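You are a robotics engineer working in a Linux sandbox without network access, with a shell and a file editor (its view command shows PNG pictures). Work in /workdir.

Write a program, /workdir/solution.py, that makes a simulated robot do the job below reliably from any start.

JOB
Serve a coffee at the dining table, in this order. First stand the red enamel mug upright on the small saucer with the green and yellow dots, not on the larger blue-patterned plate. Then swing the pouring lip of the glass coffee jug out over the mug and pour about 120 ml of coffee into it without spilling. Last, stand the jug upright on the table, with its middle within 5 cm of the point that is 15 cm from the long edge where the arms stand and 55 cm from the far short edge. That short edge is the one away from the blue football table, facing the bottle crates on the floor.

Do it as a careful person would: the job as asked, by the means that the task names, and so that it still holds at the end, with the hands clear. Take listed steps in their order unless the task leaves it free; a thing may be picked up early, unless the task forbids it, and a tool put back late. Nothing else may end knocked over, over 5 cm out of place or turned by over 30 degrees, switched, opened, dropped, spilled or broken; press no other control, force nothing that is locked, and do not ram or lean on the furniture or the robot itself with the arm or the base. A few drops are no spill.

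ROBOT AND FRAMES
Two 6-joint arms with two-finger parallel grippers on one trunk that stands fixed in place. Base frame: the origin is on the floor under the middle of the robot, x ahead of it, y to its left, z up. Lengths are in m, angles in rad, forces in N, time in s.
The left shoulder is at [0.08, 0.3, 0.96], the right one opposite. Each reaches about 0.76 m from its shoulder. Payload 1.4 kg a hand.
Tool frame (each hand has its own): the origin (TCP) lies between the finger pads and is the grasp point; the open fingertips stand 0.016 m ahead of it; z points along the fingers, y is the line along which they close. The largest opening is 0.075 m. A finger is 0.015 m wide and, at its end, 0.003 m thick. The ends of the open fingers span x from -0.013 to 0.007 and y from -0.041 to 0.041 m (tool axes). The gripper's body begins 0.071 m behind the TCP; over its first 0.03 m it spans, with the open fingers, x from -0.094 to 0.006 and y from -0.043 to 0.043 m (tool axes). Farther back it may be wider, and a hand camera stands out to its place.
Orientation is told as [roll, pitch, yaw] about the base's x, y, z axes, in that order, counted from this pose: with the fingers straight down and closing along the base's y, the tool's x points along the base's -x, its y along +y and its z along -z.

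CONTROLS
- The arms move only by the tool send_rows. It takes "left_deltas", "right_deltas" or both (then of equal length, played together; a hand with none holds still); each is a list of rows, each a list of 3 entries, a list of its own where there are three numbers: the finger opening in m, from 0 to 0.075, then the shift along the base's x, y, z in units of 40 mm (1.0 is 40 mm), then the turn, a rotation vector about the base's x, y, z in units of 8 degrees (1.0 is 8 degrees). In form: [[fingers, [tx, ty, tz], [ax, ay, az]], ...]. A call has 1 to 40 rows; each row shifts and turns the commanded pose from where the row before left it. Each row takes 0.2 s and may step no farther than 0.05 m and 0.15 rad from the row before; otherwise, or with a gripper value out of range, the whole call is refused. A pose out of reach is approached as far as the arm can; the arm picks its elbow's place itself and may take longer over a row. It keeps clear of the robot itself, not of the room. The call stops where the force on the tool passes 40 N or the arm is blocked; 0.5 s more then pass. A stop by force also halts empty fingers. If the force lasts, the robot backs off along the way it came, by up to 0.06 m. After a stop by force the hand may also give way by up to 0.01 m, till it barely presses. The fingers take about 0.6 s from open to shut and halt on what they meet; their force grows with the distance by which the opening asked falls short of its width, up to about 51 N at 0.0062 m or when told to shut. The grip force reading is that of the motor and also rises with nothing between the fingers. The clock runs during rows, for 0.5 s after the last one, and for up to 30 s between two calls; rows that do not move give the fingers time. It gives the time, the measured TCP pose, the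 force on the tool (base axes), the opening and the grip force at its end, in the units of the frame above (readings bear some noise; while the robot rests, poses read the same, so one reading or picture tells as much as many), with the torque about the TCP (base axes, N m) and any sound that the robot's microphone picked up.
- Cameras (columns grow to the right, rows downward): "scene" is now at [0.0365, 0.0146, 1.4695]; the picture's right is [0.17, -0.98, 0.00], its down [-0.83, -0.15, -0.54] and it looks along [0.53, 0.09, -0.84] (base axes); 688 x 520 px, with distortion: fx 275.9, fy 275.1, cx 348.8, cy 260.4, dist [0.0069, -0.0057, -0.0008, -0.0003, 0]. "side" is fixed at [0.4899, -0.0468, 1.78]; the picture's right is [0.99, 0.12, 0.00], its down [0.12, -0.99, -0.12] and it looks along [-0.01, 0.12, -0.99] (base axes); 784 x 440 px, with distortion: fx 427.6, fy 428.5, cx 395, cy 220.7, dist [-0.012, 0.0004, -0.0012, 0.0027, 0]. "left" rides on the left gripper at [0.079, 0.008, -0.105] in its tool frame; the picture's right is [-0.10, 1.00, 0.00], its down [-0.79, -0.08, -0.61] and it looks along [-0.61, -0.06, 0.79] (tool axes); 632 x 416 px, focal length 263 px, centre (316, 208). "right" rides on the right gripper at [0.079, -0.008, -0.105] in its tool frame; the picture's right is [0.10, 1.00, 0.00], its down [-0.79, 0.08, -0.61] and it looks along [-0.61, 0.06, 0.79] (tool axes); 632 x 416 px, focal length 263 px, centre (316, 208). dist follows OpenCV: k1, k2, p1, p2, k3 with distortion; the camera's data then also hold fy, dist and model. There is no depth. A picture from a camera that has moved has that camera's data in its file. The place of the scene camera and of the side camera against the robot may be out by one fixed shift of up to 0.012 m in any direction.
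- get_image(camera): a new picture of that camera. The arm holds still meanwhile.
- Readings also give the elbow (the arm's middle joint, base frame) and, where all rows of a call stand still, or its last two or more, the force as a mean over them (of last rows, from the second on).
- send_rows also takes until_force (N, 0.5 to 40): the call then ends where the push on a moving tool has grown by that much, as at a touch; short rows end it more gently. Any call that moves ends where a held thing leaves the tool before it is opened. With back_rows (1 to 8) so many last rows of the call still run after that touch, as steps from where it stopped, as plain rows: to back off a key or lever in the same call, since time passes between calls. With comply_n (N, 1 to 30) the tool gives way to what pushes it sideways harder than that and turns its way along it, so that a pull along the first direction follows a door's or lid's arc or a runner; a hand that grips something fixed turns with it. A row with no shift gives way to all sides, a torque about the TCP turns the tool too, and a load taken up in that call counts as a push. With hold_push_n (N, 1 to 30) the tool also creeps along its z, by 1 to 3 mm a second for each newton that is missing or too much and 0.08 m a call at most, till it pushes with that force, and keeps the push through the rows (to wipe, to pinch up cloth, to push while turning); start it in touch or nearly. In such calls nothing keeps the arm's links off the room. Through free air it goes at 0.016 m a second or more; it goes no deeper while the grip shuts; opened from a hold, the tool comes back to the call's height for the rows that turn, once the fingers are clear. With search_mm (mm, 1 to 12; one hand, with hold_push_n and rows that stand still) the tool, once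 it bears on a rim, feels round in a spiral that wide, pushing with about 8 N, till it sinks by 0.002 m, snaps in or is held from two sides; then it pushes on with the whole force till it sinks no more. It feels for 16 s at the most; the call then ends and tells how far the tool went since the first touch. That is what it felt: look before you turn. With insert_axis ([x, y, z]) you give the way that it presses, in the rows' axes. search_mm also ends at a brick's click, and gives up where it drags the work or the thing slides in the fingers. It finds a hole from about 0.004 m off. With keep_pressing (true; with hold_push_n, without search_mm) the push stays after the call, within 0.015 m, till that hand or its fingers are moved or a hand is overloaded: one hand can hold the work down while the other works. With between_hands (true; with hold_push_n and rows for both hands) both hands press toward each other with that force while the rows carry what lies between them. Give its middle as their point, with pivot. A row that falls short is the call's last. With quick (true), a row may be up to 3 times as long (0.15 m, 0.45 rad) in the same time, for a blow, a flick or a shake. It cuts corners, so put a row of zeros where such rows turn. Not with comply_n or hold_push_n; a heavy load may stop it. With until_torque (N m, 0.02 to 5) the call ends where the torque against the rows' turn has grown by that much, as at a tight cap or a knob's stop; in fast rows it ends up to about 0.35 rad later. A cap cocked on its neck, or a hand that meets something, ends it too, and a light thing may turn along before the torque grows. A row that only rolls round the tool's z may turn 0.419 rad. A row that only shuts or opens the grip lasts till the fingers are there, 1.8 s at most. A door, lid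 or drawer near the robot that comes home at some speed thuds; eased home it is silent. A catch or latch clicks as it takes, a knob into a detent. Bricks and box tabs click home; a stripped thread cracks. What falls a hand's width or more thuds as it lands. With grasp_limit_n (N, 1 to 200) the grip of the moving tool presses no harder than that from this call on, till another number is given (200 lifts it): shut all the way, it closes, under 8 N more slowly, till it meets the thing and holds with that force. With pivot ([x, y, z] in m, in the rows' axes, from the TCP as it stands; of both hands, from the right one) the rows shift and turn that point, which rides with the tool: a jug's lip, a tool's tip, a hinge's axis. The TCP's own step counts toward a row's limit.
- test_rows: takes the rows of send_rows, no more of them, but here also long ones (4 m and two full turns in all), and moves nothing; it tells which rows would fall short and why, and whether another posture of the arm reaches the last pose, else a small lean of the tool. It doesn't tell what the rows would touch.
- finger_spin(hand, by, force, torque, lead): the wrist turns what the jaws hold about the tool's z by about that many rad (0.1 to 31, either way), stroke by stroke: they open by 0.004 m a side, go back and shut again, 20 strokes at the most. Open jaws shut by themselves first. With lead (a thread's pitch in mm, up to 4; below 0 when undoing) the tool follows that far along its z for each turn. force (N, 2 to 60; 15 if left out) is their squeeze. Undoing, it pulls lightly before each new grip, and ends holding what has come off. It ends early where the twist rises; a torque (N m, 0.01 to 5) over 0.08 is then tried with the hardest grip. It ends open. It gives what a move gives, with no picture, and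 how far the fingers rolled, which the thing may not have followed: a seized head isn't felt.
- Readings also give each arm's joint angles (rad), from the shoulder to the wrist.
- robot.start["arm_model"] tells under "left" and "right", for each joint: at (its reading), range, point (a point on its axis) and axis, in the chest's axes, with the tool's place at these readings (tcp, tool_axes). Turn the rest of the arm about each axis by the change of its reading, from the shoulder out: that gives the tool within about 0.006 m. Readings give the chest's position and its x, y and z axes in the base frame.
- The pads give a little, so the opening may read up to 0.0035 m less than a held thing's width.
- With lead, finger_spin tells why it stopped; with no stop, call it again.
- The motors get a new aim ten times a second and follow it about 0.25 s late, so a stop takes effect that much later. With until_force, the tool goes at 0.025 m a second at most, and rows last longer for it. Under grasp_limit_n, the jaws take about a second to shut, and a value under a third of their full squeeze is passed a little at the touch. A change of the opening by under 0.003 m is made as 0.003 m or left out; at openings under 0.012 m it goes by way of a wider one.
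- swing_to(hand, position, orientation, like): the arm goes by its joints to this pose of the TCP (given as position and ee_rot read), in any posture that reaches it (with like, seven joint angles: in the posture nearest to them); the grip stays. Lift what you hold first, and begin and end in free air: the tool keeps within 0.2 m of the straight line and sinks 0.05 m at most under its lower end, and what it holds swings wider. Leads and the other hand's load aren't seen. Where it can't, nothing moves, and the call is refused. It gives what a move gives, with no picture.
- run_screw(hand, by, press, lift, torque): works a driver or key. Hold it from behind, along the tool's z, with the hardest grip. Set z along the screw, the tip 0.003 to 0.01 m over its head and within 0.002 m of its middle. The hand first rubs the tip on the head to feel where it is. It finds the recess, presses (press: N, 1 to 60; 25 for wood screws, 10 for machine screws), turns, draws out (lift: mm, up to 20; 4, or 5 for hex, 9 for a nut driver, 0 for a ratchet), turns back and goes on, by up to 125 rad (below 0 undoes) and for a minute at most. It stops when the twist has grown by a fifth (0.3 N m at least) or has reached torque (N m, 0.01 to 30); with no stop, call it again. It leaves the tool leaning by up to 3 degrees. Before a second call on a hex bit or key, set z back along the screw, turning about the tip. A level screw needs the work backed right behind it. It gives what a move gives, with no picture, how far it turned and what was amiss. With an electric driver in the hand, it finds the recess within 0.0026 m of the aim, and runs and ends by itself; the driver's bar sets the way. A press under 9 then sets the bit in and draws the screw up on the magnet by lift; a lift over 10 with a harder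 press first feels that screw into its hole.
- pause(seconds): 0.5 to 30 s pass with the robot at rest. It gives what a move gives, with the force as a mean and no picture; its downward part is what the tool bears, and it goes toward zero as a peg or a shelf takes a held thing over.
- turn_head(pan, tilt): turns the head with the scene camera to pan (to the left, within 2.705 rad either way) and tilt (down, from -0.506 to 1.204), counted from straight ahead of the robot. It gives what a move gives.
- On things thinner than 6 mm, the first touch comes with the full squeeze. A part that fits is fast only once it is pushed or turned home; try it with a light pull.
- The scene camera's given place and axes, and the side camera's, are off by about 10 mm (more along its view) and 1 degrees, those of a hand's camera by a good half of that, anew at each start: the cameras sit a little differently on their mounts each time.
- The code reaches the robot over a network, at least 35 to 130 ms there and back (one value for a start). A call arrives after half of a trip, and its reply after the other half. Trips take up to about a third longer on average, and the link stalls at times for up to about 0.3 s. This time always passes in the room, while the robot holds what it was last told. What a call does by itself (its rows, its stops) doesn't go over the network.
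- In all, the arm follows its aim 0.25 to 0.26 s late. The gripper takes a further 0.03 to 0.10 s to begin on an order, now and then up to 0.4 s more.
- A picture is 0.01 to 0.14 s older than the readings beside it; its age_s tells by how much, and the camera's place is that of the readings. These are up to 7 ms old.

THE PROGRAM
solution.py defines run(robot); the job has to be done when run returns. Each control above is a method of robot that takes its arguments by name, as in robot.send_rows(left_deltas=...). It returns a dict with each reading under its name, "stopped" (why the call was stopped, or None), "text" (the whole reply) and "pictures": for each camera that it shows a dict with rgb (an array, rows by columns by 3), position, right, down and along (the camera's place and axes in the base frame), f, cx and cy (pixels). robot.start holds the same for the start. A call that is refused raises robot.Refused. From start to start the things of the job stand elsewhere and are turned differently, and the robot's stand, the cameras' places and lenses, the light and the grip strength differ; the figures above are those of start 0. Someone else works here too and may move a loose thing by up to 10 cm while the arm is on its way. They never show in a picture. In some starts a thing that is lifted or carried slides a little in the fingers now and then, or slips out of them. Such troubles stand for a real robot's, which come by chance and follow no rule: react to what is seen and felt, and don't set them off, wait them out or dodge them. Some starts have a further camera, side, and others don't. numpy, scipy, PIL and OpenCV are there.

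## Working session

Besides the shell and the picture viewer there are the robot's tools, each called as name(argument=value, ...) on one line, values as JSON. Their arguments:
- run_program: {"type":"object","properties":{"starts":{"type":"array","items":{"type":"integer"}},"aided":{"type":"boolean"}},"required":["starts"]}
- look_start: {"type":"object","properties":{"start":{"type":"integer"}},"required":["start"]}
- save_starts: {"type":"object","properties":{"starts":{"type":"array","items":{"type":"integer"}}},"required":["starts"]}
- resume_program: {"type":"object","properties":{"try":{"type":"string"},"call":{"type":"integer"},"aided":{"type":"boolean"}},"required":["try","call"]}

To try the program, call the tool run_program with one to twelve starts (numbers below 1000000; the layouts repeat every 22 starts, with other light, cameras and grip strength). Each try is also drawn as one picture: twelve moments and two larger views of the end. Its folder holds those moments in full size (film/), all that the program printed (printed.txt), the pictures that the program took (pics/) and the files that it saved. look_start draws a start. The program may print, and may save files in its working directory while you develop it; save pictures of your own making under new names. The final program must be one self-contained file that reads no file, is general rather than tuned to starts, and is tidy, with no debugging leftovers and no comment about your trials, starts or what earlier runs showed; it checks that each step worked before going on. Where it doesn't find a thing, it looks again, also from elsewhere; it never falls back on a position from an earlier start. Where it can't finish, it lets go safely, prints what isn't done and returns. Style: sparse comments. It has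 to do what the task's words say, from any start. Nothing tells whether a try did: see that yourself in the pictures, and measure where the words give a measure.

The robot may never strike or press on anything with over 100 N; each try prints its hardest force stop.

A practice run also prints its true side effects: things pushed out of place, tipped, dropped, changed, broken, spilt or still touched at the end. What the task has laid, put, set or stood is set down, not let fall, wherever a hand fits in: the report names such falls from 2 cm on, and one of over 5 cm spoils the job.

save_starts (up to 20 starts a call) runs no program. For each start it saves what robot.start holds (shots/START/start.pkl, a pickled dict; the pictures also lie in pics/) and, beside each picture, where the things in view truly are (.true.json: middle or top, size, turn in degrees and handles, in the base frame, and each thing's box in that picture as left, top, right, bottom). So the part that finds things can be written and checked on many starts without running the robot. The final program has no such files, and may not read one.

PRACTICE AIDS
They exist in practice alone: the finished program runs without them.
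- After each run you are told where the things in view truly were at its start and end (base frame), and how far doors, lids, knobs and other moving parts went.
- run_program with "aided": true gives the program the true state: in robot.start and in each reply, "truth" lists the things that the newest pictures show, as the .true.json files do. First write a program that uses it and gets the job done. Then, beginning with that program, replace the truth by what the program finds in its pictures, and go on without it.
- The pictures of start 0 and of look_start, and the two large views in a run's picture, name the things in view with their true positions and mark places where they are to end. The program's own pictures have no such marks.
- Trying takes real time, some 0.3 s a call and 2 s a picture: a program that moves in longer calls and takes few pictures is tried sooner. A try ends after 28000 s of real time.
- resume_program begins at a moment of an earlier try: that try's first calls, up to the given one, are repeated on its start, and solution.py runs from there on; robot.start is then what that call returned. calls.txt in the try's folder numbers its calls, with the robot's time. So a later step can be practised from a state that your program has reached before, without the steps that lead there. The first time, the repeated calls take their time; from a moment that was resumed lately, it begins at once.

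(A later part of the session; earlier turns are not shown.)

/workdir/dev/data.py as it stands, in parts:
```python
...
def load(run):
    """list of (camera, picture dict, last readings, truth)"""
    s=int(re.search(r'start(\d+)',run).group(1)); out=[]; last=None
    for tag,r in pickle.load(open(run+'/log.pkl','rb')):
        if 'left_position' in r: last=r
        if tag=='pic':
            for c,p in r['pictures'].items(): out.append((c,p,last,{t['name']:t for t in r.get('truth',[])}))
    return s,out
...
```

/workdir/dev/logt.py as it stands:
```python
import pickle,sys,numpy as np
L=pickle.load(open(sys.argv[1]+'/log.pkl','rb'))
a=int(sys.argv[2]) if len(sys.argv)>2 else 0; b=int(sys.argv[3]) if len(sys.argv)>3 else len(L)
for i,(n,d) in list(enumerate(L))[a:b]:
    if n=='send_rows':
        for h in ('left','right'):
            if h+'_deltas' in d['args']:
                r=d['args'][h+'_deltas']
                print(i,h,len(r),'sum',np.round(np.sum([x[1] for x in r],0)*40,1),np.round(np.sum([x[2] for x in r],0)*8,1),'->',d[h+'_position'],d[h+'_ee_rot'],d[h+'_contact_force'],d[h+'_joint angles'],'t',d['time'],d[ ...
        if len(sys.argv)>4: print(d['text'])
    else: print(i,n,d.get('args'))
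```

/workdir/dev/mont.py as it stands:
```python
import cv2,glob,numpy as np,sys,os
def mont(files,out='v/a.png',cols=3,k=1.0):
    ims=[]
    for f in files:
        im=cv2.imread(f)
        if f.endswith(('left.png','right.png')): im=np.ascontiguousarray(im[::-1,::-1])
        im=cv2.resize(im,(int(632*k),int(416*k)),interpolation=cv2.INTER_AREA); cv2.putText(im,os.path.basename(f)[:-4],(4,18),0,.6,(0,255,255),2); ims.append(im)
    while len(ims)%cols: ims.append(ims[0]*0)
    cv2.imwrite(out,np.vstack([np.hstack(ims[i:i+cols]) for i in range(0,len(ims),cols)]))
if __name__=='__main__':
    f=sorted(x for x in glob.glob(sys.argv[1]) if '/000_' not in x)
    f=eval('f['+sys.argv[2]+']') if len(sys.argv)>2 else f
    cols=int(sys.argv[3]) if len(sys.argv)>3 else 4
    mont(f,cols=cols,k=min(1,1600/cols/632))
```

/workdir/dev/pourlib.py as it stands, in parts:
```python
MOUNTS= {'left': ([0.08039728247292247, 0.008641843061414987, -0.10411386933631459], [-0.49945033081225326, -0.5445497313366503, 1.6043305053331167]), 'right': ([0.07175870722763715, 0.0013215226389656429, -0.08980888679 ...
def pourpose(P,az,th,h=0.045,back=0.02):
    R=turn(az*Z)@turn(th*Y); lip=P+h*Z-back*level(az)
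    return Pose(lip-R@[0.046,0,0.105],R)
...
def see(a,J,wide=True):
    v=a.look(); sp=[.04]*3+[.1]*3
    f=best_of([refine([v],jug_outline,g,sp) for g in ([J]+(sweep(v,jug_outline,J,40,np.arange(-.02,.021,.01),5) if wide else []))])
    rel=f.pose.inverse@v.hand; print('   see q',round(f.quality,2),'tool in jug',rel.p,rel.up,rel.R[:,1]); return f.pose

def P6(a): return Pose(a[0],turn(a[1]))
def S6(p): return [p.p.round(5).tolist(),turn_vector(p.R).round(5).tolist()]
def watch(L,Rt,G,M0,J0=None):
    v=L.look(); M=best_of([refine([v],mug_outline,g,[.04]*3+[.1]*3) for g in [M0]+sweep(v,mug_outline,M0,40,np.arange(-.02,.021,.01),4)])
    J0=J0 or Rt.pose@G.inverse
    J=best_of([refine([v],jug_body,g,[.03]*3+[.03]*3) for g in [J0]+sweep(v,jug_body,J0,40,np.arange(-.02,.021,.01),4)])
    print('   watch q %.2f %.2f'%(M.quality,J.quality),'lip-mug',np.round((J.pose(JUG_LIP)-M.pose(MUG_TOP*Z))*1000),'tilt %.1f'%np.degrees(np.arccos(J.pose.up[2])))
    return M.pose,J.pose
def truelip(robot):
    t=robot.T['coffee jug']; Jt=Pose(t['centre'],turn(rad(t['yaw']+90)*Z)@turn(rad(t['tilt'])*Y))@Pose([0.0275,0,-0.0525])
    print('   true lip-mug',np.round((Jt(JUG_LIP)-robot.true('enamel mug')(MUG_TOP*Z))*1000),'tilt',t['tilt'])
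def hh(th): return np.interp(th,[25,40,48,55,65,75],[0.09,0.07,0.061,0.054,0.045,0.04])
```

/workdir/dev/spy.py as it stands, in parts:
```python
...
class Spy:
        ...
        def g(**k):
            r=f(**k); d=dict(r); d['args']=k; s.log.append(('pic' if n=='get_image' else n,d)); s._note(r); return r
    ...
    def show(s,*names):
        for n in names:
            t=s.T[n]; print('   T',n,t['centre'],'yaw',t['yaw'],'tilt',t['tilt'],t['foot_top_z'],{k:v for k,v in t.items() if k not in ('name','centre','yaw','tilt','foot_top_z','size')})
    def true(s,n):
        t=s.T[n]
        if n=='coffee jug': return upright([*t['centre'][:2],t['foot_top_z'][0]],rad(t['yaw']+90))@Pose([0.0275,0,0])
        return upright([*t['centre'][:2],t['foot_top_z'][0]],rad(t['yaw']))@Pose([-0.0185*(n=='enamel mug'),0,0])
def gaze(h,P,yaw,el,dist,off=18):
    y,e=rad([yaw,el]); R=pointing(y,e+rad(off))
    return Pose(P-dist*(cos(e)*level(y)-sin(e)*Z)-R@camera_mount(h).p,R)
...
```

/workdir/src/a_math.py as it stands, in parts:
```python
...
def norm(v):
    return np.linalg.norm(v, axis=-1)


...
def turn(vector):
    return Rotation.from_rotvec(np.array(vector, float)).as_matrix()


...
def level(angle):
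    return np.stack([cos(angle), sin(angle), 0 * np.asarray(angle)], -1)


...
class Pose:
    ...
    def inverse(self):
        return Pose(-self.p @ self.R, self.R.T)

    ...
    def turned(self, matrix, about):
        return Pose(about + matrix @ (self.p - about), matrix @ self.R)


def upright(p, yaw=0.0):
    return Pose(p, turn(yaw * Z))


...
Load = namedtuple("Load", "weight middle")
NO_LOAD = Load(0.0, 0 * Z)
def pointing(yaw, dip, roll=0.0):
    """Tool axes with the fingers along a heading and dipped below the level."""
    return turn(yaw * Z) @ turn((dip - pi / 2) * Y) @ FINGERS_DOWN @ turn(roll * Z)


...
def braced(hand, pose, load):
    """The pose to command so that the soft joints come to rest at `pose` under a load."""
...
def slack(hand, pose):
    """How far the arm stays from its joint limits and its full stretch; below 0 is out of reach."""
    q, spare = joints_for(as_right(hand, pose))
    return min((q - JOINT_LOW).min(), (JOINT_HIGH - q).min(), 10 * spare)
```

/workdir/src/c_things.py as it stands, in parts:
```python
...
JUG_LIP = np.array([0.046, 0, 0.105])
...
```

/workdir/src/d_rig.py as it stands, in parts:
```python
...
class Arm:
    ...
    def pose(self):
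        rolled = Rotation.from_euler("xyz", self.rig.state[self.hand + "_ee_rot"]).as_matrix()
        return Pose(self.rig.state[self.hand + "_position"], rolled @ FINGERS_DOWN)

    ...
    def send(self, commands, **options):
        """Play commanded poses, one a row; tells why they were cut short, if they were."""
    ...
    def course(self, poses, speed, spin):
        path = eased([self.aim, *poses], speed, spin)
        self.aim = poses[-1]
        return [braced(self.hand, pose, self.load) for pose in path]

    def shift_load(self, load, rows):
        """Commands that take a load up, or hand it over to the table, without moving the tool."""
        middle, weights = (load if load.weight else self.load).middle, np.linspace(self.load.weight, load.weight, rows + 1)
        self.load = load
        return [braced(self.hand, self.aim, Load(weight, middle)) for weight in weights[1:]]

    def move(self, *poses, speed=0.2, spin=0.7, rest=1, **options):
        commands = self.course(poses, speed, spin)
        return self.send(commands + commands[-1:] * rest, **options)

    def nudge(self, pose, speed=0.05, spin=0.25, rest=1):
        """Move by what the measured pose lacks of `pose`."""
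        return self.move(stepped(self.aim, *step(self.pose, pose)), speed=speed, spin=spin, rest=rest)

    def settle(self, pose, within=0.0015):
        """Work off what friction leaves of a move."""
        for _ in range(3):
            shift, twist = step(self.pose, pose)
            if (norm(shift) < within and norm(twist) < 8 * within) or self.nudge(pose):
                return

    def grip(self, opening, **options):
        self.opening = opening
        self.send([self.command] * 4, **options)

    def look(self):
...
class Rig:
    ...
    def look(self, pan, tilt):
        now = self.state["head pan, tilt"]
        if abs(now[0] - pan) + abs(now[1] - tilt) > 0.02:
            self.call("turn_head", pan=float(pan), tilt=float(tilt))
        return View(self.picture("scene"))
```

View /workdir/v/a.png

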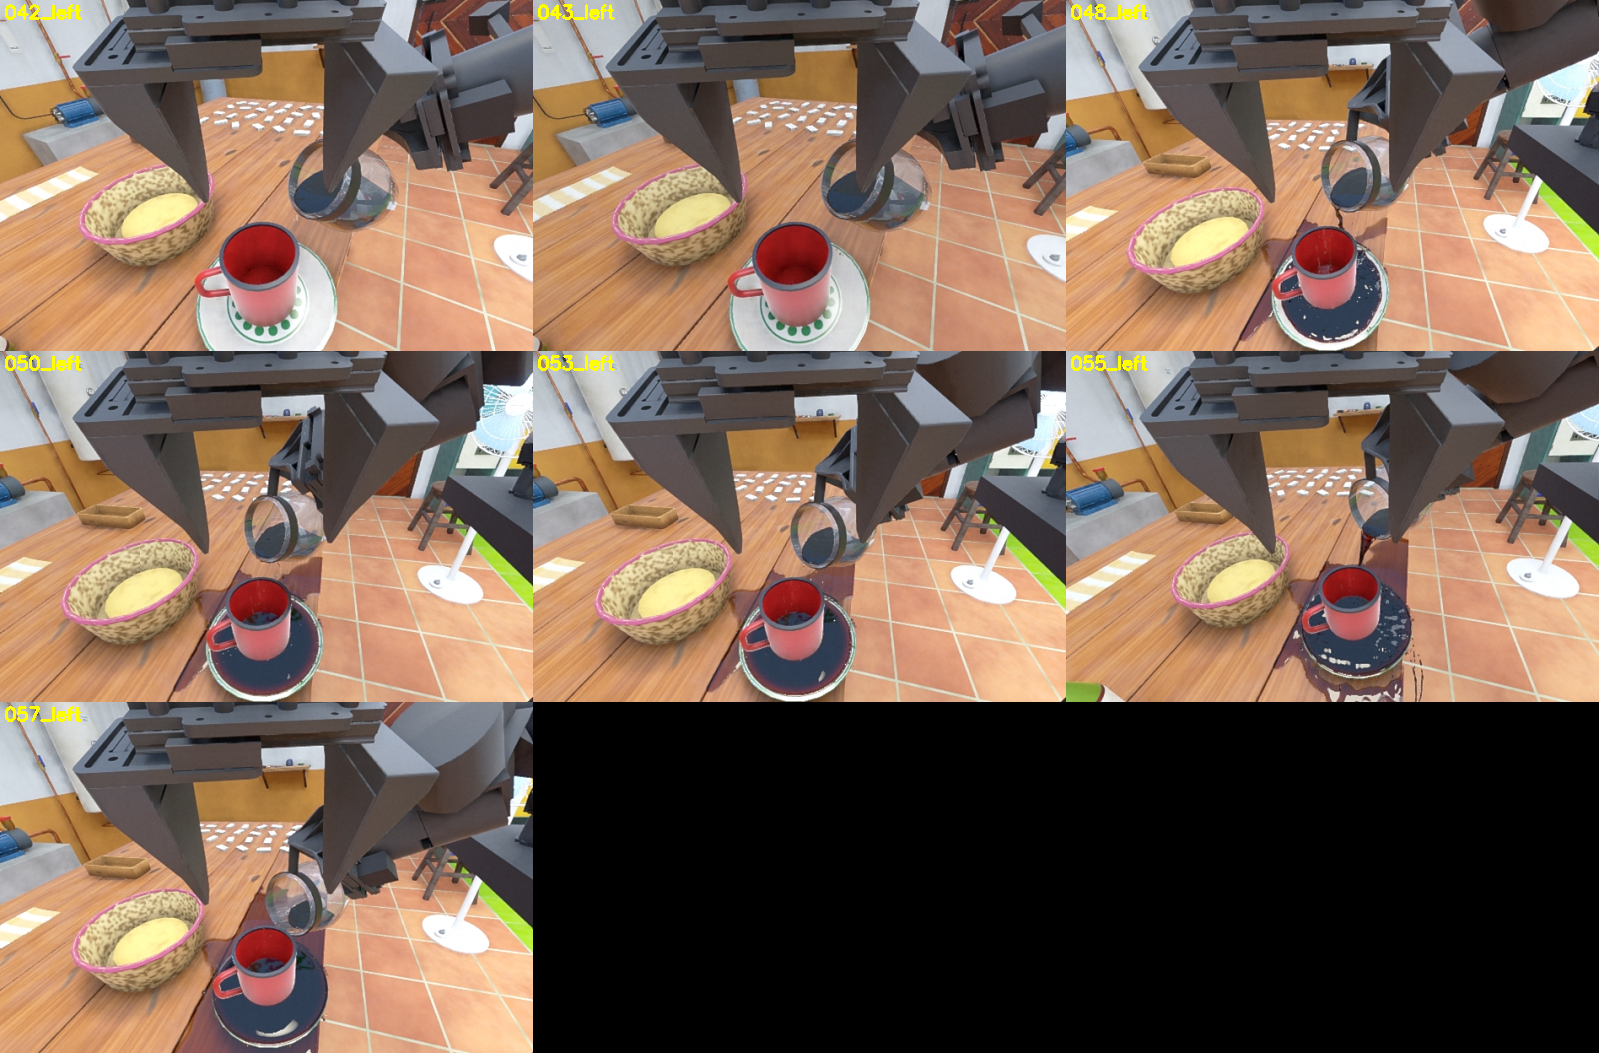

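```bash
cd /workdir; ls runs/019_start1/pics/*.png; python3 - <<'E'
import pickle,cv2,numpy as np,glob
for r in ('018','019'):
    L=pickle.load(open(f'runs/{r}_start1/log.pkl','rb'))
    print(r,[(d['time'],d['right_width'],d['right_gripper_force']) for n,d in L if 'right_width' in d])
print(L[0][1]['text'], L[0][1].keys(), [t for t in L[0][1]['truth'] if 'jug' in t['name']])
import sys; sys.path.insert(0,'dev'); from mont import mont
f=sorted(glob.glob('runs/018_start1/pics/*right.png'))[-3:]+sorted(glob.glob('runs/019_start1/pics/*right.png'))[-3:]
print(f); mont(f,cols=3,k=.85)
E
head -36 runs/019_start1/calls.txt | tail -20
```

```text
runs/019_start1/pics/042_left.png
runs/019_start1/pics/043_left.png
runs/019_start1/pics/048_left.png
runs/019_start1/pics/050_left.png
runs/019_start1/pics/053_left.png
runs/019_start1/pics/055_left.png
runs/019_start1/pics/057_left.png
018 [(22.7, 0.075, 0.0), (27.4, 0.0399, 0.0), (29.1, 0.0399, 0.0), (30.1, 0.0399, 0.1), (31.9, 0.0399, 0.1), (32.9, 0.0399, 0.0), (33.9, 0.0399, 0.1), (35.7, 0.017, 53.2), (42.3, 0.0166, 53.2), (43.7, 0.0166, 52.8), (48.1, 0.0166, 53.1), (50.5, 0.0166, 52.7), (52.8, 0.0166, 53.2), (54.5, 0.0166, 53.2), (56.1, 0.0166, 52.9), (57.9, 0.0166, 53.1), (59.6, 0.0166, 53.2), (61.2, 0.0166, 52.5), (63.0, 0.0166, 53.5), (64.7, 0.0166, 53.1), (68.4, 0.0166, 53.4)]
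019 [(43.9, 0.0189, 53.0), (45.4, 0.0189, 53.2), (46.4, 0.0189, 53.2), (50.6, 0.0185, 52.9), (53.9, 0.0185, 53.3), (56.5, 0.0185, 52.8), (58.8, 0.0185, 53.3), (61.0, 0.0183, 53.1)]
taken dict_keys(['stopped', 'text', 'time', 'left_position', 'left_ee_rot', 'left_contact_force', 'left_ft_torque', 'left_width', 'left_gripper_force', 'left_joint angles', 'left_elbow', 'right_position', 'right_ee_rot', 'right_contact_force', 'right_ft_torque', 'right_width', 'right_gripper_force', 'right_joint angles', 'right_elbow', 'chest position', 'chest axes', 'head pan, tilt', 'taken', 'truth', 'pictures', 'arm_model']) [{'name': 'coffee jug', 'centre': [0.5, -0.064, 0.879], 'size': [0.118, 0.173, 0.105], 'yaw': -31.0, 'tilt': 56, 'foot_top_z': [0.769, 0.989]}]
['runs/018_start1/pics/034_right.png', 'runs/018_start1/pics/036_right.png', 'runs/018_start1/pics/040_right.png']
17 22.7 s send_rows
18 22.8 s get_image
19 27.4 s send_rows
20 27.4 s get_image
21 29.1 s send_rows
22 30.1 s send_rows
23 30.2 s get_image
24 31.9 s send_rows
25 32.9 s send_rows
26 33.9 s send_rows
27 34.0 s get_image
28 35.7 s send_rows
29 35.8 s get_image
30 42.3 s send_rows
31 43.7 s send_rows
32 43.7 s get_image
33 43.9 s get_image
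34 44.0 s get_image
35 45.4 s send_rows
36 46.4 s send_rows
```

View /workdir/v/a.png

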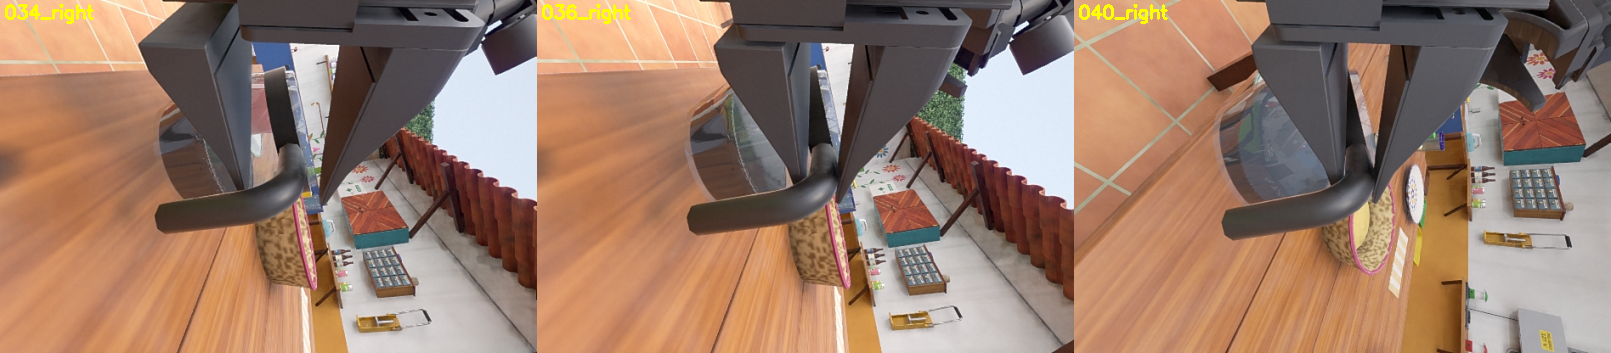

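```bash
cd /workdir; cat > /tmp/t.py <<'E'
exec(open('dev/lib.py').read())
def gripA(dip,psi,x=-0.0805,deep=-0.002): return Pose([x,0,0.0945],turn(dip*X)@pointing(-pi/2,0,-pi/2)@turn(-psi*Y))@Pose(deep*Z)
def ev(T,load):
    c=braced('right',T,load); return '%5.2f %3.0f'%(min(slack('right',T),slack('right',c)),1000*norm(c.p-T.p))
for psi in (25,35):
  G=gripA(rad(17),rad(psi)); load=Load(9,G.inverse(0.04*Z))
  for p in ((0.56,-0.09),(0.58,-0.06),(0.6,-0.12)):
    print(psi,p,*['|%d '%y+ev(upright([*p,0.78],rad(y))@G,load) for y in (20,30,40,50,60,70,90)])
E
python3 /tmp/t.py; sed -n 1,60p dev/feas5.py | cut -c1-220 | head -50
```

```text
25 (0.56, -0.09) |20  0.10  50 |30  0.21  47 |40  0.41  50 |50  0.53  60 |60  0.35  71 |70  0.25  81 |90  0.24  89
25 (0.58, -0.06) |20  0.09  54 |30  0.20  51 |40  0.39  54 |50  0.61  63 |60  0.45  74 |70  0.34  84 |90  0.31  94
25 (0.6, -0.12) |20  0.14  51 |30  0.31  51 |40  0.53  59 |50  0.50  69 |60  0.37  80 |70  0.30  89 |90  0.34  92
35 (0.56, -0.09) |20  0.17  46 |30  0.37  48 |40  0.49  57 |50  0.29  69 |60  0.17  81 |70  0.13  89 |90  0.23  87
35 (0.58, -0.06) |20  0.15  51 |30  0.35  52 |40  0.57  61 |50  0.40  72 |60  0.27  84 |70  0.21  92 |90  0.29  93
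35 (0.6, -0.12) |20  0.27  50 |30  0.49  56 |40  0.45  67 |50  0.30  79 |60  0.22  89 |70  0.20  95 |90  0.35  88
exec(open('dev/feas4.py').read().split("if __name__")[0])
JS=np.array([[*l['coffee jug']['centre'][:2],0.76] for l in LAY.values()])
GS=np.array([upright(l['dining table']['top'],rad(l['dining table']['yaw']))([-0.23,-0.13,0]) for l in LAY.values()])
R0=np.array([turn(a*Z) for a in AZ])
def stand(G,P,W,back=0.06):
    out=[]
    for g,dz in ((G,0),(G@Pose(-back*Z),0),(G,0.05)):
        Jp=P[:,None]+0*R0[:,0]+dz*Z; p=Jp+R0@g.p; R=np.broadcast_to(R0@g.R,p.shape+(3,)); out.append(vjudge(p,R,Jp+0.04*Z,W if g is G else 0))
    return np.min([o[0] for o in out],0),out[2][1]
def win(ok):
    a=np.degrees(AZ[ok]); return f'{a.min():.0f}..{a.max():.0f}' if ok.any() else '-'
for name,G in [(f'A+ {d} {p}',gripA(rad(d),rad(p))) for d in (0,8,15) for p in (-20,-10,0)]+[(f'A- {d} {p}',gripA(rad(d),rad(p),-1)) for d in (0,10) for p in (30,)]+[(f'C {d} {p}',gripC(rad(d),rad(p))) for d,p in ((35,-1
    s,d=table(G); ks=(4,5,9,1,2,0,11,19,20); half=(np.degrees(AZ)>20)&(np.degrees(AZ)<135)
    print(name); print('  pour',[f'{k}:{win((s[k]>.12)&(d[k]<.072)&half)} ({1000*np.where((s[k]>.12)&half,d[k],1).min():.0f})' for k in ks])
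    s,d=stand(G,JS,9); print('  pick',[f'{k}:{win((s[k]>.1)&(np.degrees(AZ)>20))}' for k in (4,12,2,1,3,17,19,20)],'fail',((s>.1).sum(1)==0).sum())
    s,d=stand(G,GS,8); print('  put ',[f'{k}:{win((s[k]>.1)&(np.degrees(AZ)>20))}' for k in (0,11,1,4,2,3,19,20)],'fail',((s>.1).sum(1)==0).sum())
print(GS[:,:2].T)
```

```bash
cd /workdir; python3 - <<'E'
open('dev/e10.py','w').write(open('dev/pourlib.py').read()+'''
def gripX(dip,psi,x,deep): return Pose([x,0,0.0945],turn(dip*X)@pointing(-pi/2,0,-pi/2)@turn(-psi*Y))@Pose(deep*Z)
def main(robot):
    rig=Rig(robot); L,Rt=rig.left,rig.right
    for a in (L,Rt): a.mount=P6(MOUNTS[a.hand])
    L.look(); J=robot.true('coffee jug'); L.move(L.aim+[-0.03,0.12,0.0])
    first=True
    for psi,x,deep in ((25,-0.0805,-0.002),(25,-0.076,-0.002),(25,-0.0805,0.004),(38,-0.078,0.002),(25,-0.085,-0.002)):
        print('GRIP',psi,x,deep)
        G=gripX(rad(17),rad(psi),x,deep); g=J@G; Rt.opening=0.036
        Rt.move(*([Pose([0.46,-0.3,0.92],pointing(0.3,rad(35),-1.0))] if first else []),g@Pose(-0.05*Z),grasp_limit_n=200); first=False; J=see(Rt,J)
        Rt.settle(J@G@Pose(-0.02*Z)); J=see(Rt,J)
        Rt.settle(J@G); J=see(Rt,J); robot.show('coffee jug')
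        Rt.grip(0); J=see(Rt,J); robot.show('coffee jug')
        G=J.inverse@Rt.pose; load=Load(8.2,G.inverse(0.04*Z)); H=upright([0.58,-0.1,J.p[2]+0.035],rad(42))@G
        c=Rt.shift_load(load,4)+Rt.course([Rt.aim+0.04*Z,H],0.06,0.3)
        print(Rt.send(c+c[-1:]),Rt.width); see(Rt,Rt.pose@G.inverse); robot.show('coffee jug'); w0=Rt.width
        for lim in (46,41,36,32,28,24,20):
            Rt.send([Rt.command]*5,grasp_limit_n=lim); Rt.look(); t=robot.T['coffee jug']
            print('  lim',lim,rig.state['right_gripper_force'],Rt.width,t['tilt'],t['foot_top_z'])
            if abs(Rt.width-w0)>0.002 or t['tilt']>7: break
        down=Rt.aim+(0.762-t['foot_top_z'][0]-0.004)*Z
        Rt.send(Rt.course([down],0.03,0.3)+Rt.shift_load(NO_LOAD,5)); Rt.grip(0.036); Rt.move(Rt.aim@Pose(-0.05*Z),speed=0.05); Rt.look(); robot.show('coffee jug'); J=robot.true('coffee jug')
''')
E
./mk e10
```

```text
(no output)
```

resume_program(try="007_start1", call=17, aided=true)

```text
start 1: the program ran to its end; ended at 180 s after 151 calls; force stops 0; side effects: coffee maker jug is still touched; picture: runs/020_start1/film.png
truly, at the start (base frame, m): enamel mug middle [0.534, 0.272, 0.799], turned 64.0 degrees; painted saucer middle [0.551, 0.085, 0.772], turned -96.0 degrees; coffee jug middle [0.558, -0.121, 0.812], turned -1.0 degrees; dining table top [0.9, -0.05, 0.76], turned 0.0 degrees; four-six domino middle [0.623, -0.425, 0.765], turned 146.0 degrees; blank-one domino middle [0.628, -0.506, 0.765], turned -111.0 degrees; six-six domino middle [0.702, -0.414, 0.765], turned -169.0 degrees; one-three domino middle [0.71, -0.498, 0.765], turned 95.0 degrees; green chilli sauce bottle middle [0.781, 0.28, 0.837], turned -90.0 degrees; one-two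 domino middle [0.636, -0.586, 0.765], turned 72.0 degrees; blank-two domino middle [0.785, -0.418, 0.765], turned 143.0 degrees; blue-rimmed glass middle [0.725, 0.57, 0.818], turned 10.0 degrees; two-five domino middle [0.713, -0.583, 0.765], turned 116.0 degrees
truly, at the end (base frame, m): enamel mug middle [0.568, 0.093, 0.807], turned 42.0 degrees; painted saucer middle [0.551, 0.085, 0.772], turned -96.0 degrees; coffee jug middle [0.537, -0.129, 0.812], turned -60.0 degrees; dining table top [0.9, -0.05, 0.76], turned 0.0 degrees; green chilli sauce bottle middle [0.781, 0.28, 0.837], turned -90.0 degrees; four-six domino middle [0.623, -0.425, 0.765], turned 146.0 degrees; six-six domino middle [0.702, -0.414, 0.765], turned -169.0 degrees; palm basket middle [0.781, 0.05, 0.796], turned 0.0 degrees; tostada middle [0.781, 0.05, 0.783], turned 180.0 degrees; tostada middle [0.781, 0.05, 0.779], turned 0.0 degrees; tostada middle [0.781, 0.05, 0.775], turned 36.0 degrees; tostada middle [0.781, 0.05, 0.771], turned -144.0 degrees; tostada middle [0.781, 0.05, 0.767], turned 144.0 degrees; blank-one domino middle [0.628, -0.506, 0.765], turned -111.0 degrees; blank-two domino middle [0.785, -0.418, 0.765], turned 143.0 degrees; one-three domino middle [0.71, -0.498, 0.765], turned 95.0 degrees
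.6 0.0158 2 [0.79, 0.902]
  lim 36 32.4 0.016 2 [0.789, 0.902]
  lim 32 32.5 0.016 2 [0.79, 0.902]
  lim 28 26.7 0.016 2 [0.789, 0.901]
  lim 24 26.6 0.016 2 [0.789, 0.901]
  lim 20 21.2 0.016 2 [0.789, 0.902]
   T coffee jug [0.567, -0.125, 0.812] yaw -46.0 tilt 0 [0.76, 0.865] {}
GRIP 38 -0.078 0.002
   see q 0.58 tool in jug [-0.1026  0.027   0.0881] [ 0.6152 -0.7234 -0.3134] [-0.0454  0.3644 -0.9301]
   see q 0.57 tool in jug [-0.0899  0.0143  0.0989] [ 0.6286 -0.7522 -0.1977] [ 0.0275  0.2755 -0.9609]
   see q 0.56 tool in jug [-0.0787 -0.0028  0.0938] [ 0.6099 -0.7555 -0.2392] [-0.0098  0.2946 -0.9556]
   T coffee jug [0.567, -0.125, 0.812] yaw -46.0 tilt 0 [0.76, 0.865] {}
   see q 0.49 tool in jug [-0.0753 -0.003   0.0944] [ 0.5985 -0.7595 -0.2548] [ 0.0083  0.3238 -0.9461]
   T coffee jug [0.568, -0.125, 0.814] yaw -45.0 tilt 1 [0.759, 0.869] {}
None 0.0162
   see q 0.47 tool in jug [-0.0768 -0.0024  0.0947] [ 0.6055 -0.7538 -0.2552] [ 0.0065  0.3254 -0.9456]
   T coffee jug [0.571, -0.12, 0.846] yaw -47.0 tilt 5 [0.785, 0.907] {}
  lim 46 52.6 0.0162 5 [0.785, 0.907]
  lim 41 53.3 0.0162 5 [0.785, 0.907]
  lim 36 33.1 0.0164 5 [0.787, 0.908]
  lim 32 33.2 0.0164 5 [0.787, 0.909]
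  lim 28 27.1 0.0166 5 [0.787, 0.909]
  lim 24 26.7 0.0166 5 [0.787, 0.909]
  lim 20 22.1 0.0166 5 [0.787, 0.909]
   T coffee jug [0.567, -0.123, 0.812] yaw -43.0 tilt 0 [0.76, 0.865] {}
GRIP 25 -0.085 -0.002
   see q 0.57 tool in jug [-0.1031  0.0299  0.1014] [ 0.4391 -0.8475 -0.2983] [ 0.0058  0.3347 -0.9423]
   see q 0.56 tool in jug [-0.0926  0.0206  0.1005] [ 0.4361 -0.8602 -0.2643] [ 0.0002  0.2937 -0.9559]
   see q 0.53 tool in jug [-0.086   0.0023  0.0957] [ 0.4143 -0.8715 -0.2623] [ 0.0071  0.2913 -0.9566]
   T coffee jug [0.567, -0.123, 0.812] yaw -43.0 tilt 0 [0.76, 0.865] {}
   see q 0.5 tool in jug [-0.0868  0.0057  0.094 ] [ 0.4124 -0.8788 -0.2402] [ 0.0562  0.2877 -0.9561]
   T coffee jug [0.567, -0.124, 0.813] yaw -42.0 tilt 0 [0.76, 0.866] {}
None 0.017
   see q 0.41 tool in jug [-0.0834  0.0052  0.0959] [ 0.4358 -0.8663 -0.2442] [ 0.0797  0.3073 -0.9483]
   T coffee jug [0.57, -0.126, 0.846] yaw -46.0 tilt 1 [0.791, 0.901] {}
  lim 46 53.5 0.017 1 [0.791, 0.901]
  lim 41 53.0 0.017 1 [0.791, 0.901]
  lim 36 32.6 0.0172 2 [0.789, 0.9]
  lim 32 32.8 0.0172 2 [0.789, 0.9]
  lim 28 27.1 0.0174 2 [0.789, 0.901]
  lim 24 26.8 0.0174 2 [0.789, 0.901]
  lim 20 21.6 0.0181 16 [0.762, 0.917]
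   T coffee jug [0.537, -0.129, 0.812] yaw -60.0 tilt 0 [0.76, 0.865] {}
```

```bash
cd /workdir; cat $(ls -d runs/* | tail -1)/printed.txt | cut -c1-130
```

```text
GRIP 25 -0.0805 -0.002
   see q 0.44 tool in jug [-0.1093  0.0438  0.1003] [ 0.4058 -0.8611 -0.3065] [ 0.0321  0.3485 -0.9367]
   see q 0.48 tool in jug [-0.0891  0.0168  0.0975] [ 0.4571 -0.8475 -0.2699] [ 0.0197  0.313  -0.9495]
   see q 0.44 tool in jug [-0.0801  0.0001  0.0953] [ 0.401  -0.8714 -0.2824] [-0.0257  0.2975 -0.9544]
   T coffee jug [0.558, -0.121, 0.812] yaw -1.0 tilt 0 [0.76, 0.865] {}
   see q 0.46 tool in jug [-0.0866  0.0047  0.0943] [ 0.4155 -0.8801 -0.2295] [ 0.0346  0.2674 -0.963 ]
   T coffee jug [0.558, -0.121, 0.813] yaw -1.0 tilt 0 [0.76, 0.865] {}
None 0.017
   see q 0.48 tool in jug [-0.0813  0.0017  0.0953] [ 0.4108 -0.8807 -0.2357] [ 0.0751  0.2903 -0.954 ]
   T coffee jug [0.569, -0.125, 0.855] yaw -46.0 tilt 1 [0.801, 0.909] {}
  lim 46 53.1 0.017 1 [0.801, 0.909]
  lim 41 53.0 0.017 1 [0.801, 0.909]
  lim 36 32.6 0.0172 1 [0.799, 0.908]
  lim 32 32.6 0.0172 1 [0.799, 0.908]
  lim 28 27.1 0.0172 1 [0.798, 0.908]
  lim 24 26.9 0.0172 1 [0.798, 0.908]
  lim 20 20.4 0.0178 16 [0.772, 0.924]
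   T coffee jug [0.558, -0.134, 0.812] yaw -48.0 tilt 0 [0.76, 0.865] {}
GRIP 25 -0.076 -0.002
   see q 0.57 tool in jug [-0.091   0.0338  0.1046] [ 0.4441 -0.8483 -0.2883] [ 0.0214  0.3318 -0.9431]
   see q 0.56 tool in jug [-0.085   0.0182  0.0999] [ 0.4276 -0.8632 -0.2684] [-0.0017  0.2962 -0.9551]
   see q 0.49 tool in jug [-0.0761  0.0025  0.0946] [ 0.4162 -0.8694 -0.2664] [ 0.0042  0.2948 -0.9555]
   T coffee jug [0.558, -0.134, 0.812] yaw -48.0 tilt 0 [0.76, 0.865] {}
   see q 0.45 tool in jug [-0.0807  0.0052  0.0939] [ 0.4213 -0.8784 -0.2257] [ 0.0487  0.2704 -0.9615]
   T coffee jug [0.558, -0.134, 0.813] yaw -48.0 tilt 0 [0.76, 0.865] {}
None 0.0158
   see q 0.48 tool in jug [-0.0801  0.0049  0.094 ] [ 0.4242 -0.8769 -0.2259] [ 0.0494  0.2715 -0.9612]
   T coffee jug [0.57, -0.121, 0.857] yaw -48.0 tilt 5 [0.796, 0.917] {}
  lim 46 53.0 0.0158 5 [0.796, 0.917]
  lim 41 53.2 0.0158 5 [0.796, 0.917]
  lim 36 31.9 0.0158 5 [0.796, 0.917]
  lim 32 32.7 0.0158 5 [0.796, 0.917]
  lim 28 26.8 0.016 15 [0.784, 0.922]
   T coffee jug [0.569, -0.123, 0.812] yaw -44.0 tilt 0 [0.76, 0.865] {}
GRIP 25 -0.0805 0.004
   see q 0.57 tool in jug [-0.0932  0.03    0.0978] [ 0.4303 -0.8529 -0.2957] [ 0.0138  0.3337 -0.9426]
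   see q 0.56 tool in jug [-0.0861  0.0141  0.1006] [ 0.4296 -0.8638 -0.2632] [ 0.0027  0.2927 -0.9562]
   see q 0.46 tool in jug [-0.0811 -0.0016  0.0919] [ 0.4286 -0.8678 -0.2515] [ 0.0446  0.2983 -0.9534]
   T coffee jug [0.569, -0.123, 0.812] yaw -44.0 tilt 0 [0.76, 0.865] {}
   see q 0.49 tool in jug [-0.0809 -0.0007  0.0934] [ 0.4241 -0.8752 -0.2327] [ 0.043   0.2761 -0.9602]
   T coffee jug [0.569, -0.123, 0.813] yaw -44.0 tilt 0 [0.76, 0.865] {}
None 0.0158
   see q 0.48 tool in jug [-0.0803 -0.0009  0.0934] [ 0.4235 -0.8759 -0.2312] [ 0.0434  0.2745 -0.9606]
   T coffee jug [0.57, -0.126, 0.846] yaw -47.0 tilt 2 [0.789, 0.902] {}
  lim 46 52.6 0.0158 2 [0.79, 0.902]
  lim 41 52.6 0.0158 2 [0.79, 0.902]
  lim 36 32.4 0.016 2 [0.789, 0.902]
  lim 32 32.5 0.016 2 [0.79, 0.902]
  lim 28 26.7 0.016 2 [0.789, 0.901]
  lim 24 26.6 0.016 2 [0.789, 0.901]
  lim 20 21.2 0.016 2 [0.789, 0.902]
   T coffee jug [0.567, -0.125, 0.812] yaw -46.0 tilt 0 [0.76, 0.865] {}
GRIP 38 -0.078 0.002
   see q 0.58 tool in jug [-0.1026  0.027   0.0881] [ 0.6152 -0.7234 -0.3134] [-0.0454  0.3644 -0.9301]
   see q 0.57 tool in jug [-0.0899  0.0143  0.0989] [ 0.6286 -0.7522 -0.1977] [ 0.0275  0.2755 -0.9609]
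   see q 0.56 tool in jug [-0.0787 -0.0028  0.0938] [ 0.6099 -0.7555 -0.2392] [-0.0098  0.2946 -0.9556]
   T coffee jug [0.567, -0.125, 0.812] yaw -46.0 tilt 0 [0.76, 0.865] {}
   see q 0.49 tool in jug [-0.0753 -0.003   0.0944] [ 0.5985 -0.7595 -0.2548] [ 0.0083  0.3238 -0.9461]
   T coffee jug [0.568, -0.125, 0.814] yaw -45.0 tilt 1 [0.759, 0.869] {}
None 0.0162
   see q 0.47 tool in jug [-0.0768 -0.0024  0.0947] [ 0.6055 -0.7538 -0.2552] [ 0.0065  0.3254 -0.9456]
   T coffee jug [0.571, -0.12, 0.846] yaw -47.0 tilt 5 [0.785, 0.907] {}
  lim 46 52.6 0.0162 5 [0.785, 0.907]
  lim 41 53.3 0.0162 5 [0.785, 0.907]
  lim 36 33.1 0.0164 5 [0.787, 0.908]
  lim 32 33.2 0.0164 5 [0.787, 0.909]
  lim 28 27.1 0.0166 5 [0.787, 0.909]
  lim 24 26.7 0.0166 5 [0.787, 0.909]
  lim 20 22.1 0.0166 5 [0.787, 0.909]
   T coffee jug [0.567, -0.123, 0.812] yaw -43.0 tilt 0 [0.76, 0.865] {}
GRIP 25 -0.085 -0.002
   see q 0.57 tool in jug [-0.1031  0.0299  0.1014] [ 0.4391 -0.8475 -0.2983] [ 0.0058  0.3347 -0.9423]
   see q 0.56 tool in jug [-0.0926  0.0206  0.1005] [ 0.4361 -0.8602 -0.2643] [ 0.0002  0.2937 -0.9559]
   see q 0.53 tool in jug [-0.086   0.0023  0.0957] [ 0.4143 -0.8715 -0.2623] [ 0.0071  0.2913 -0.9566]
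   T coffee jug [0.567, -0.123, 0.812] yaw -43.0 tilt 0 [0.76, 0.865] {}
   see q 0.5 tool in jug [-0.0868  0.0057  0.094 ] [ 0.4124 -0.8788 -0.2402] [ 0.0562  0.2877 -0.9561]
   T coffee jug [0.567, -0.124, 0.813] yaw -42.0 tilt 0 [0.76, 0.866] {}
None 0.017
   see q 0.41 tool in jug [-0.0834  0.0052  0.0959] [ 0.4358 -0.8663 -0.2442] [ 0.0797  0.3073 -0.9483]
   T coffee jug [0.57, -0.126, 0.846] yaw -46.0 tilt 1 [0.791, 0.901] {}
  lim 46 53.5 0.017 1 [0.791, 0.901]
  lim 41 53.0 0.017 1 [0.791, 0.901]
  lim 36 32.6 0.0172 2 [0.789, 0.9]
  lim 32 32.8 0.0172 2 [0.789, 0.9]
  lim 28 27.1 0.0174 2 [0.789, 0.901]
  lim 24 26.8 0.0174 2 [0.789, 0.901]
  lim 20 21.6 0.0181 16 [0.762, 0.917]
   T coffee jug [0.537, -0.129, 0.812] yaw -60.0 tilt 0 [0.76, 0.865] {}
```

```bash
cd /workdir; cat >> dev/pourlib.py <<'E'
def gripX(dip,psi,x,deep): return Pose([x,0,0.0945],turn(dip*X)@pointing(-pi/2,0,-pi/2)@turn(-psi*Y))@Pose(deep*Z)
def pour(rig,robot,G,M,J,profile,az=rad(68),ahead=0.0):
    L,Rt=rig.left,rig.right; A=Rt.aim; lip=(A@G.inverse)(JUG_LIP); th0=profile[0][0]
    T=np.cumsum([p[1] for p in profile]); c=[]
    for t in np.arange(0.2,T[-1]+0.01,0.2):
        th=np.interp(t,T,[p[0] for p in profile])
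        Rt.aim=A.turned(turn(rad(th-th0)*level(az+pi/2)),lip)+(hh(th)-hh(th0))*Z
        c.append(braced('right',Rt.aim,Rt.load))
    print(Rt.send(c),Rt.width); watch(L,Rt,G,M); truelip(robot)
E
python3 - <<'E'
open('dev/e11.py','w').write(open('dev/pourlib.py').read()+'''
def main(robot):
    rig=Rig(robot); L,Rt=rig.left,rig.right
    for a in (L,Rt): a.mount=P6(MOUNTS[a.hand])
    L.look(); M,J=[robot.true(n) for n in ('enamel mug','coffee jug')]; az=rad(68); rim=M(0.0805*Z)
    w=gaze('left',rim,-62,46,0.30,12); print(slack('left',w)); L.move(w); L.settle(w)
    G=gripX(rad(17),rad(27),-0.081,0.005); g=J@G; Rt.opening=0.036
    Rt.move(Pose([0.46,-0.3,0.92],pointing(0.3,rad(35),-1.0)),g@Pose(-0.05*Z)); J=see(Rt,J)
    Rt.settle(J@G@Pose(-0.02*Z)); J=see(Rt,J)
    Rt.settle(J@G); J=see(Rt,J); Rt.grip(0); J=see(Rt,J); robot.show('coffee jug')
    G=J.inverse@Rt.pose; load=Load(8.0,G.inverse(0.04*Z))
    a=pourpose(rim,az,0,0.11,0.1)@G; b=pourpose(rim,az,rad(25),0.09,0.04)@G
    c=Rt.shift_load(load,4)+Rt.course([Rt.aim+0.06*Z,a,b],0.08,0.25)
    print(Rt.send(c+c[-1:]),Rt.width); see(Rt,Rt.pose@G.inverse); M,J=watch(L,Rt,G,M); truelip(robot)
    b=pourpose(rim,az,rad(45),hh(45)+0.012,0.01)@G
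    Rt.nudge(b,speed=0.04,spin=0.15,rest=3)
    for _ in range(2):
        M,J=watch(L,Rt,G,M); truelip(robot)
        want=M(0.0805*Z)+hh(45)*Z-0.003*level(az); Rt.move(Rt.aim+(want-J(JUG_LIP)),speed=0.03,rest=2)
    M,J=watch(L,Rt,G,M); truelip(robot)
    print('calls',len(robot.log)-1); print('STATE',[S6(G),S6(Rt.aim),S6(Rt.pose),S6(M),S6(J)])
    pour(rig,robot,G,M,J,[(45,0),(54,0.6),(67,0.8),(67,2.0),(48,0.6),(45,0.4)])
''')
E
./mk e11
```

```text
(no output)
```

resume_program(try="007_start1", call=17, aided=true)

```text
start 1: the program ran to its end; ended at 54 s after 24 calls; force stops 0; side effects: coffee maker jug tipped; coffee maker jug is still touched; picture: runs/021_start1/film.png
truly, at the start (base frame, m): enamel mug middle [0.534, 0.272, 0.799], turned 64.0 degrees; painted saucer middle [0.551, 0.085, 0.772], turned -96.0 degrees; coffee jug middle [0.558, -0.121, 0.812], turned -1.0 degrees; dining table top [0.9, -0.05, 0.76], turned 0.0 degrees; four-six domino middle [0.623, -0.425, 0.765], turned 146.0 degrees; blank-one domino middle [0.628, -0.506, 0.765], turned -111.0 degrees; six-six domino middle [0.702, -0.414, 0.765], turned -169.0 degrees; one-three domino middle [0.71, -0.498, 0.765], turned 95.0 degrees; green chilli sauce bottle middle [0.781, 0.28, 0.837], turned -90.0 degrees; one-two domino middle [0.636, -0.586, 0.765], turned 72.0 degrees; blank-two domino middle [0.785, -0.418, 0.765], turned 143.0 degrees; blue-rimmed glass middle [0.725, 0.57, 0.818], turned 10.0 degrees; two-five domino middle [0.713, -0.583, 0.765], turned 116.0 degrees
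truly, at the end (base frame, m): enamel mug middle [0.568, 0.093, 0.807], turned 42.0 degrees; painted saucer middle [0.551, 0.085, 0.772], turned -96.0 degrees; coffee jug middle [0.519, 0.008, 0.954], turned -24.0 degrees; dining table top [0.9, -0.05, 0.76], turned 0.0 degrees; palm basket middle [0.781, 0.05, 0.796], turned 0.0 degrees; tostada middle [0.781, 0.05, 0.783], turned 180.0 degrees; green chilli sauce bottle middle [0.781, 0.28, 0.837], turned -90.0 degrees; tostada middle [0.781, 0.05, 0.779], turned 0.0 degrees; tostada middle [0.781, 0.05, 0.775], turned 36.0 degrees; tostada middle [0.781, 0.05, 0.771], turned -144.0 degrees; tostada middle [0.781, 0.05, 0.767], turned 144.0 degrees
0.31260419167216336
   see q 0.46 tool in jug [-0.1038  0.0324  0.0975] [ 0.4073 -0.8471 -0.3414] [ 0.0132  0.3792 -0.9252]
   see q 0.47 tool in jug [-0.0861  0.0117  0.098 ] [ 0.4925 -0.8295 -0.2635] [-0.0037  0.3008 -0.9537]
   see q 0.49 tool in jug [-0.0817 -0.0031  0.0936] [ 0.4745 -0.8493 -0.2315] [ 0.0346  0.2808 -0.9591]
   see q 0.51 tool in jug [-0.08   -0.0032  0.0936] [ 0.46   -0.8542 -0.2424] [ 0.0438  0.2945 -0.9546]
   T coffee jug [0.558, -0.121, 0.813] yaw 0.0 tilt 0 [0.76, 0.865] {}
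None 0.0168
   see q 0.43 tool in jug [-0.0777 -0.0041  0.0934] [ 0.4694 -0.8485 -0.2442] [ 0.0576  0.3054 -0.9505]
   watch q 0.76 0.75 lip-mug [ -2. -45.  87.] tilt 26.5
   true lip-mug [ -6. -43.  86.] tilt 26
   watch q 0.76 0.59 lip-mug [  8. -22.  57.] tilt 47.5
   true lip-mug [  5. -19.  55.] tilt 48
   watch q 0.75 0.52 lip-mug [-1. -6. 66.] tilt 46.8
   true lip-mug [-3. -1. 65.] tilt 48
   watch q 0.75 0.56 lip-mug [-1. -1. 67.] tilt 47.6
   true lip-mug [-3.  2. 66.] tilt 48
calls 22
STATE [[[-0.08018, -0.00413, 0.09338], [-0.34479, 2.17193, -1.62266]], [[0.50875, 0.00356, 1.00458], [-2.08076, 1.33416, -1.33079]], [[0.5101, 0.0008, 1.0154], [-2.05451, 1.32835, -1.32403]], [[0.55026, 0.08111, 0.76893], [-0.01762, 0.02234, 0.72481]], [[0.50407, -0.01625, 0.87728], [-0.42894, 0.76656, 1.10876]]]
right hand out of reach, approached as far as the arm can 0.0168
   watch q 0.71 0.56 lip-mug [-3. -4. 63.] tilt 65.3
   true lip-mug [-4. -1. 62.] tilt 66
```

```bash
cd /workdir; R=$(ls -d runs/* | tail -1); python3 dev/mont.py "$R/pics/*left.png" 1: 3
```

```text
(no output)
```

View /workdir/v/a.png

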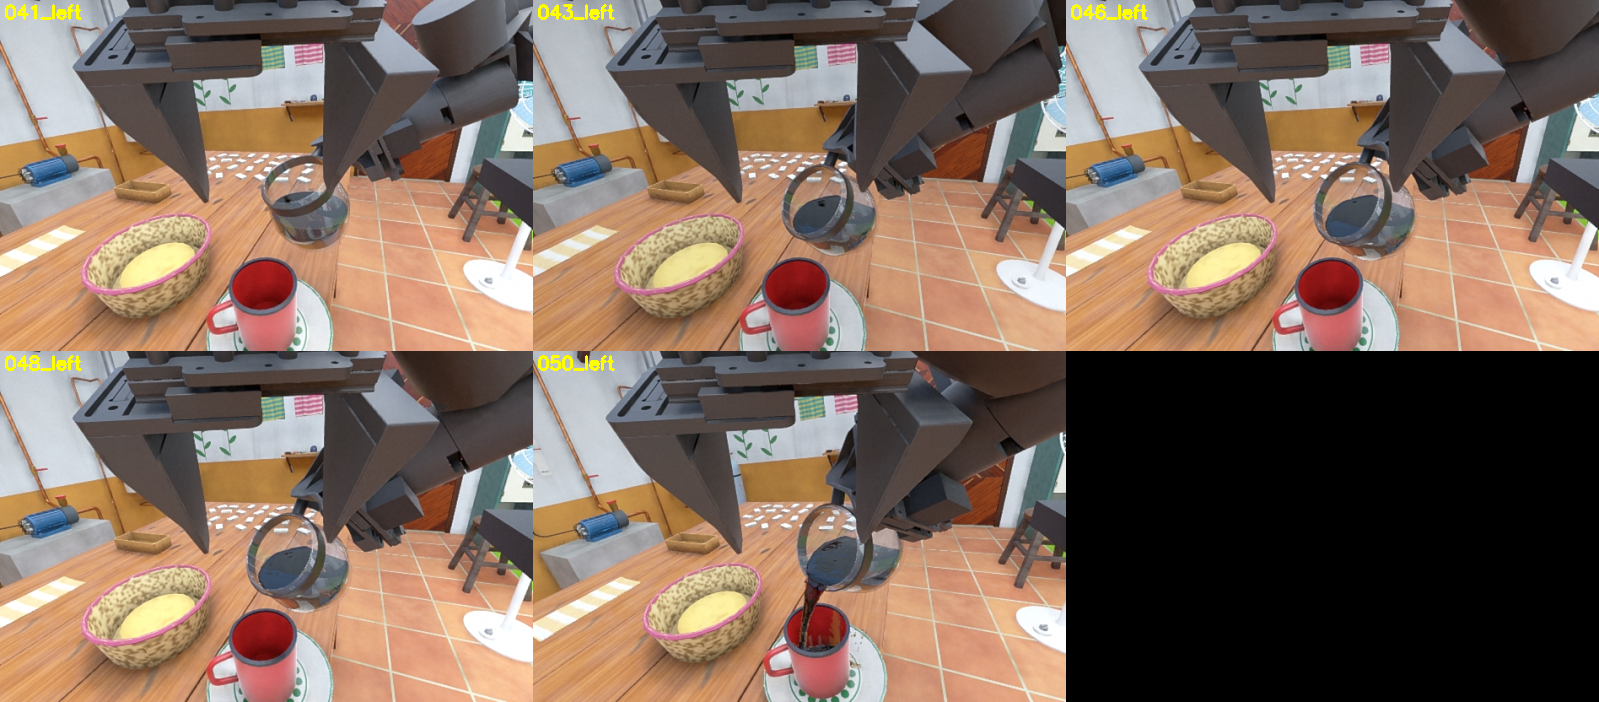

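```bash
cd /workdir; python3 dev/logt.py runs/021_start1 19 25 x | cut -c1-250 | tail -26; python3 - <<'E'
import cv2,numpy as np
im=cv2.imread('runs/021_start1/film.png'); cv2.imwrite('v/a.png',np.vstack([im[600:],cv2.resize(np.ascontiguousarray(cv2.imread('runs/021_start1/pics/050_left.png')[::-1,::-1][150:416,200:520]),None,fx=4,fy=4,interpolation=cv2.INTER_CUBIC)[200:]]))
E
```

```text
22 pic {'camera': 'left'}
23 right 22 sum [ 0. -0.  0.] [0. 0. 0.] -> [0.5201, 0.0283, 1.0352] [-0.728, 0.808, 1.845] [-1.5, -1.7, -3.8] [0.911, 1.11, 0.0, 0.377, 1.262, 2.55, -1.468] t 54.1 None
time: 54.1
left_position: [0.5164, 0.1649, 1.0193]
left_ee_rot: [0.047, -0.561, -1.091]
left_contact_force: [5.0, 2.6, -0.1]
left_ft_torque: [-0.27, 0.29, -0.09]
left_width: 0.075
left_gripper_force: 0.0
left_joint angles: [0.216, 0.574, 0.0, 0.958, 1.19, 1.185, -0.777]
left_elbow: [0.2199, 0.265, 1.1821]
right_position: [0.5201, 0.0283, 1.0352]
right_ee_rot: [-0.728, 0.808, 1.845]
right_contact_force: [-1.5, -1.7, -3.8]
right_ft_torque: [0.03, -0.01, -0.05]
right_width: 0.0168
right_gripper_force: 53.2
right_joint angles: [0.911, 1.11, 0.0, 0.377, 1.262, 2.55, -1.468]
right_elbow: [0.2171, -0.097, 1.0772]
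right hand out of reach, approached as far as the arm can: row 7 (row 7: the arm can't take that pose from this posture; short by 0.006 m and 0.052 rad)
right joints allow a turn about the tool's z of: [0.0, 0.0]
the right forearm leant on something, up to 7 N
chest position: [0.0, -0.0001, 0.96]
chest axes: [[1.0, 0.0, -0.0001], [0.0, 1.0, 0.0], [0.0001, 0.0, 1.0]]
head pan, tilt: [-0.096, 0.965]
24 pic {'camera': 'left'}
```

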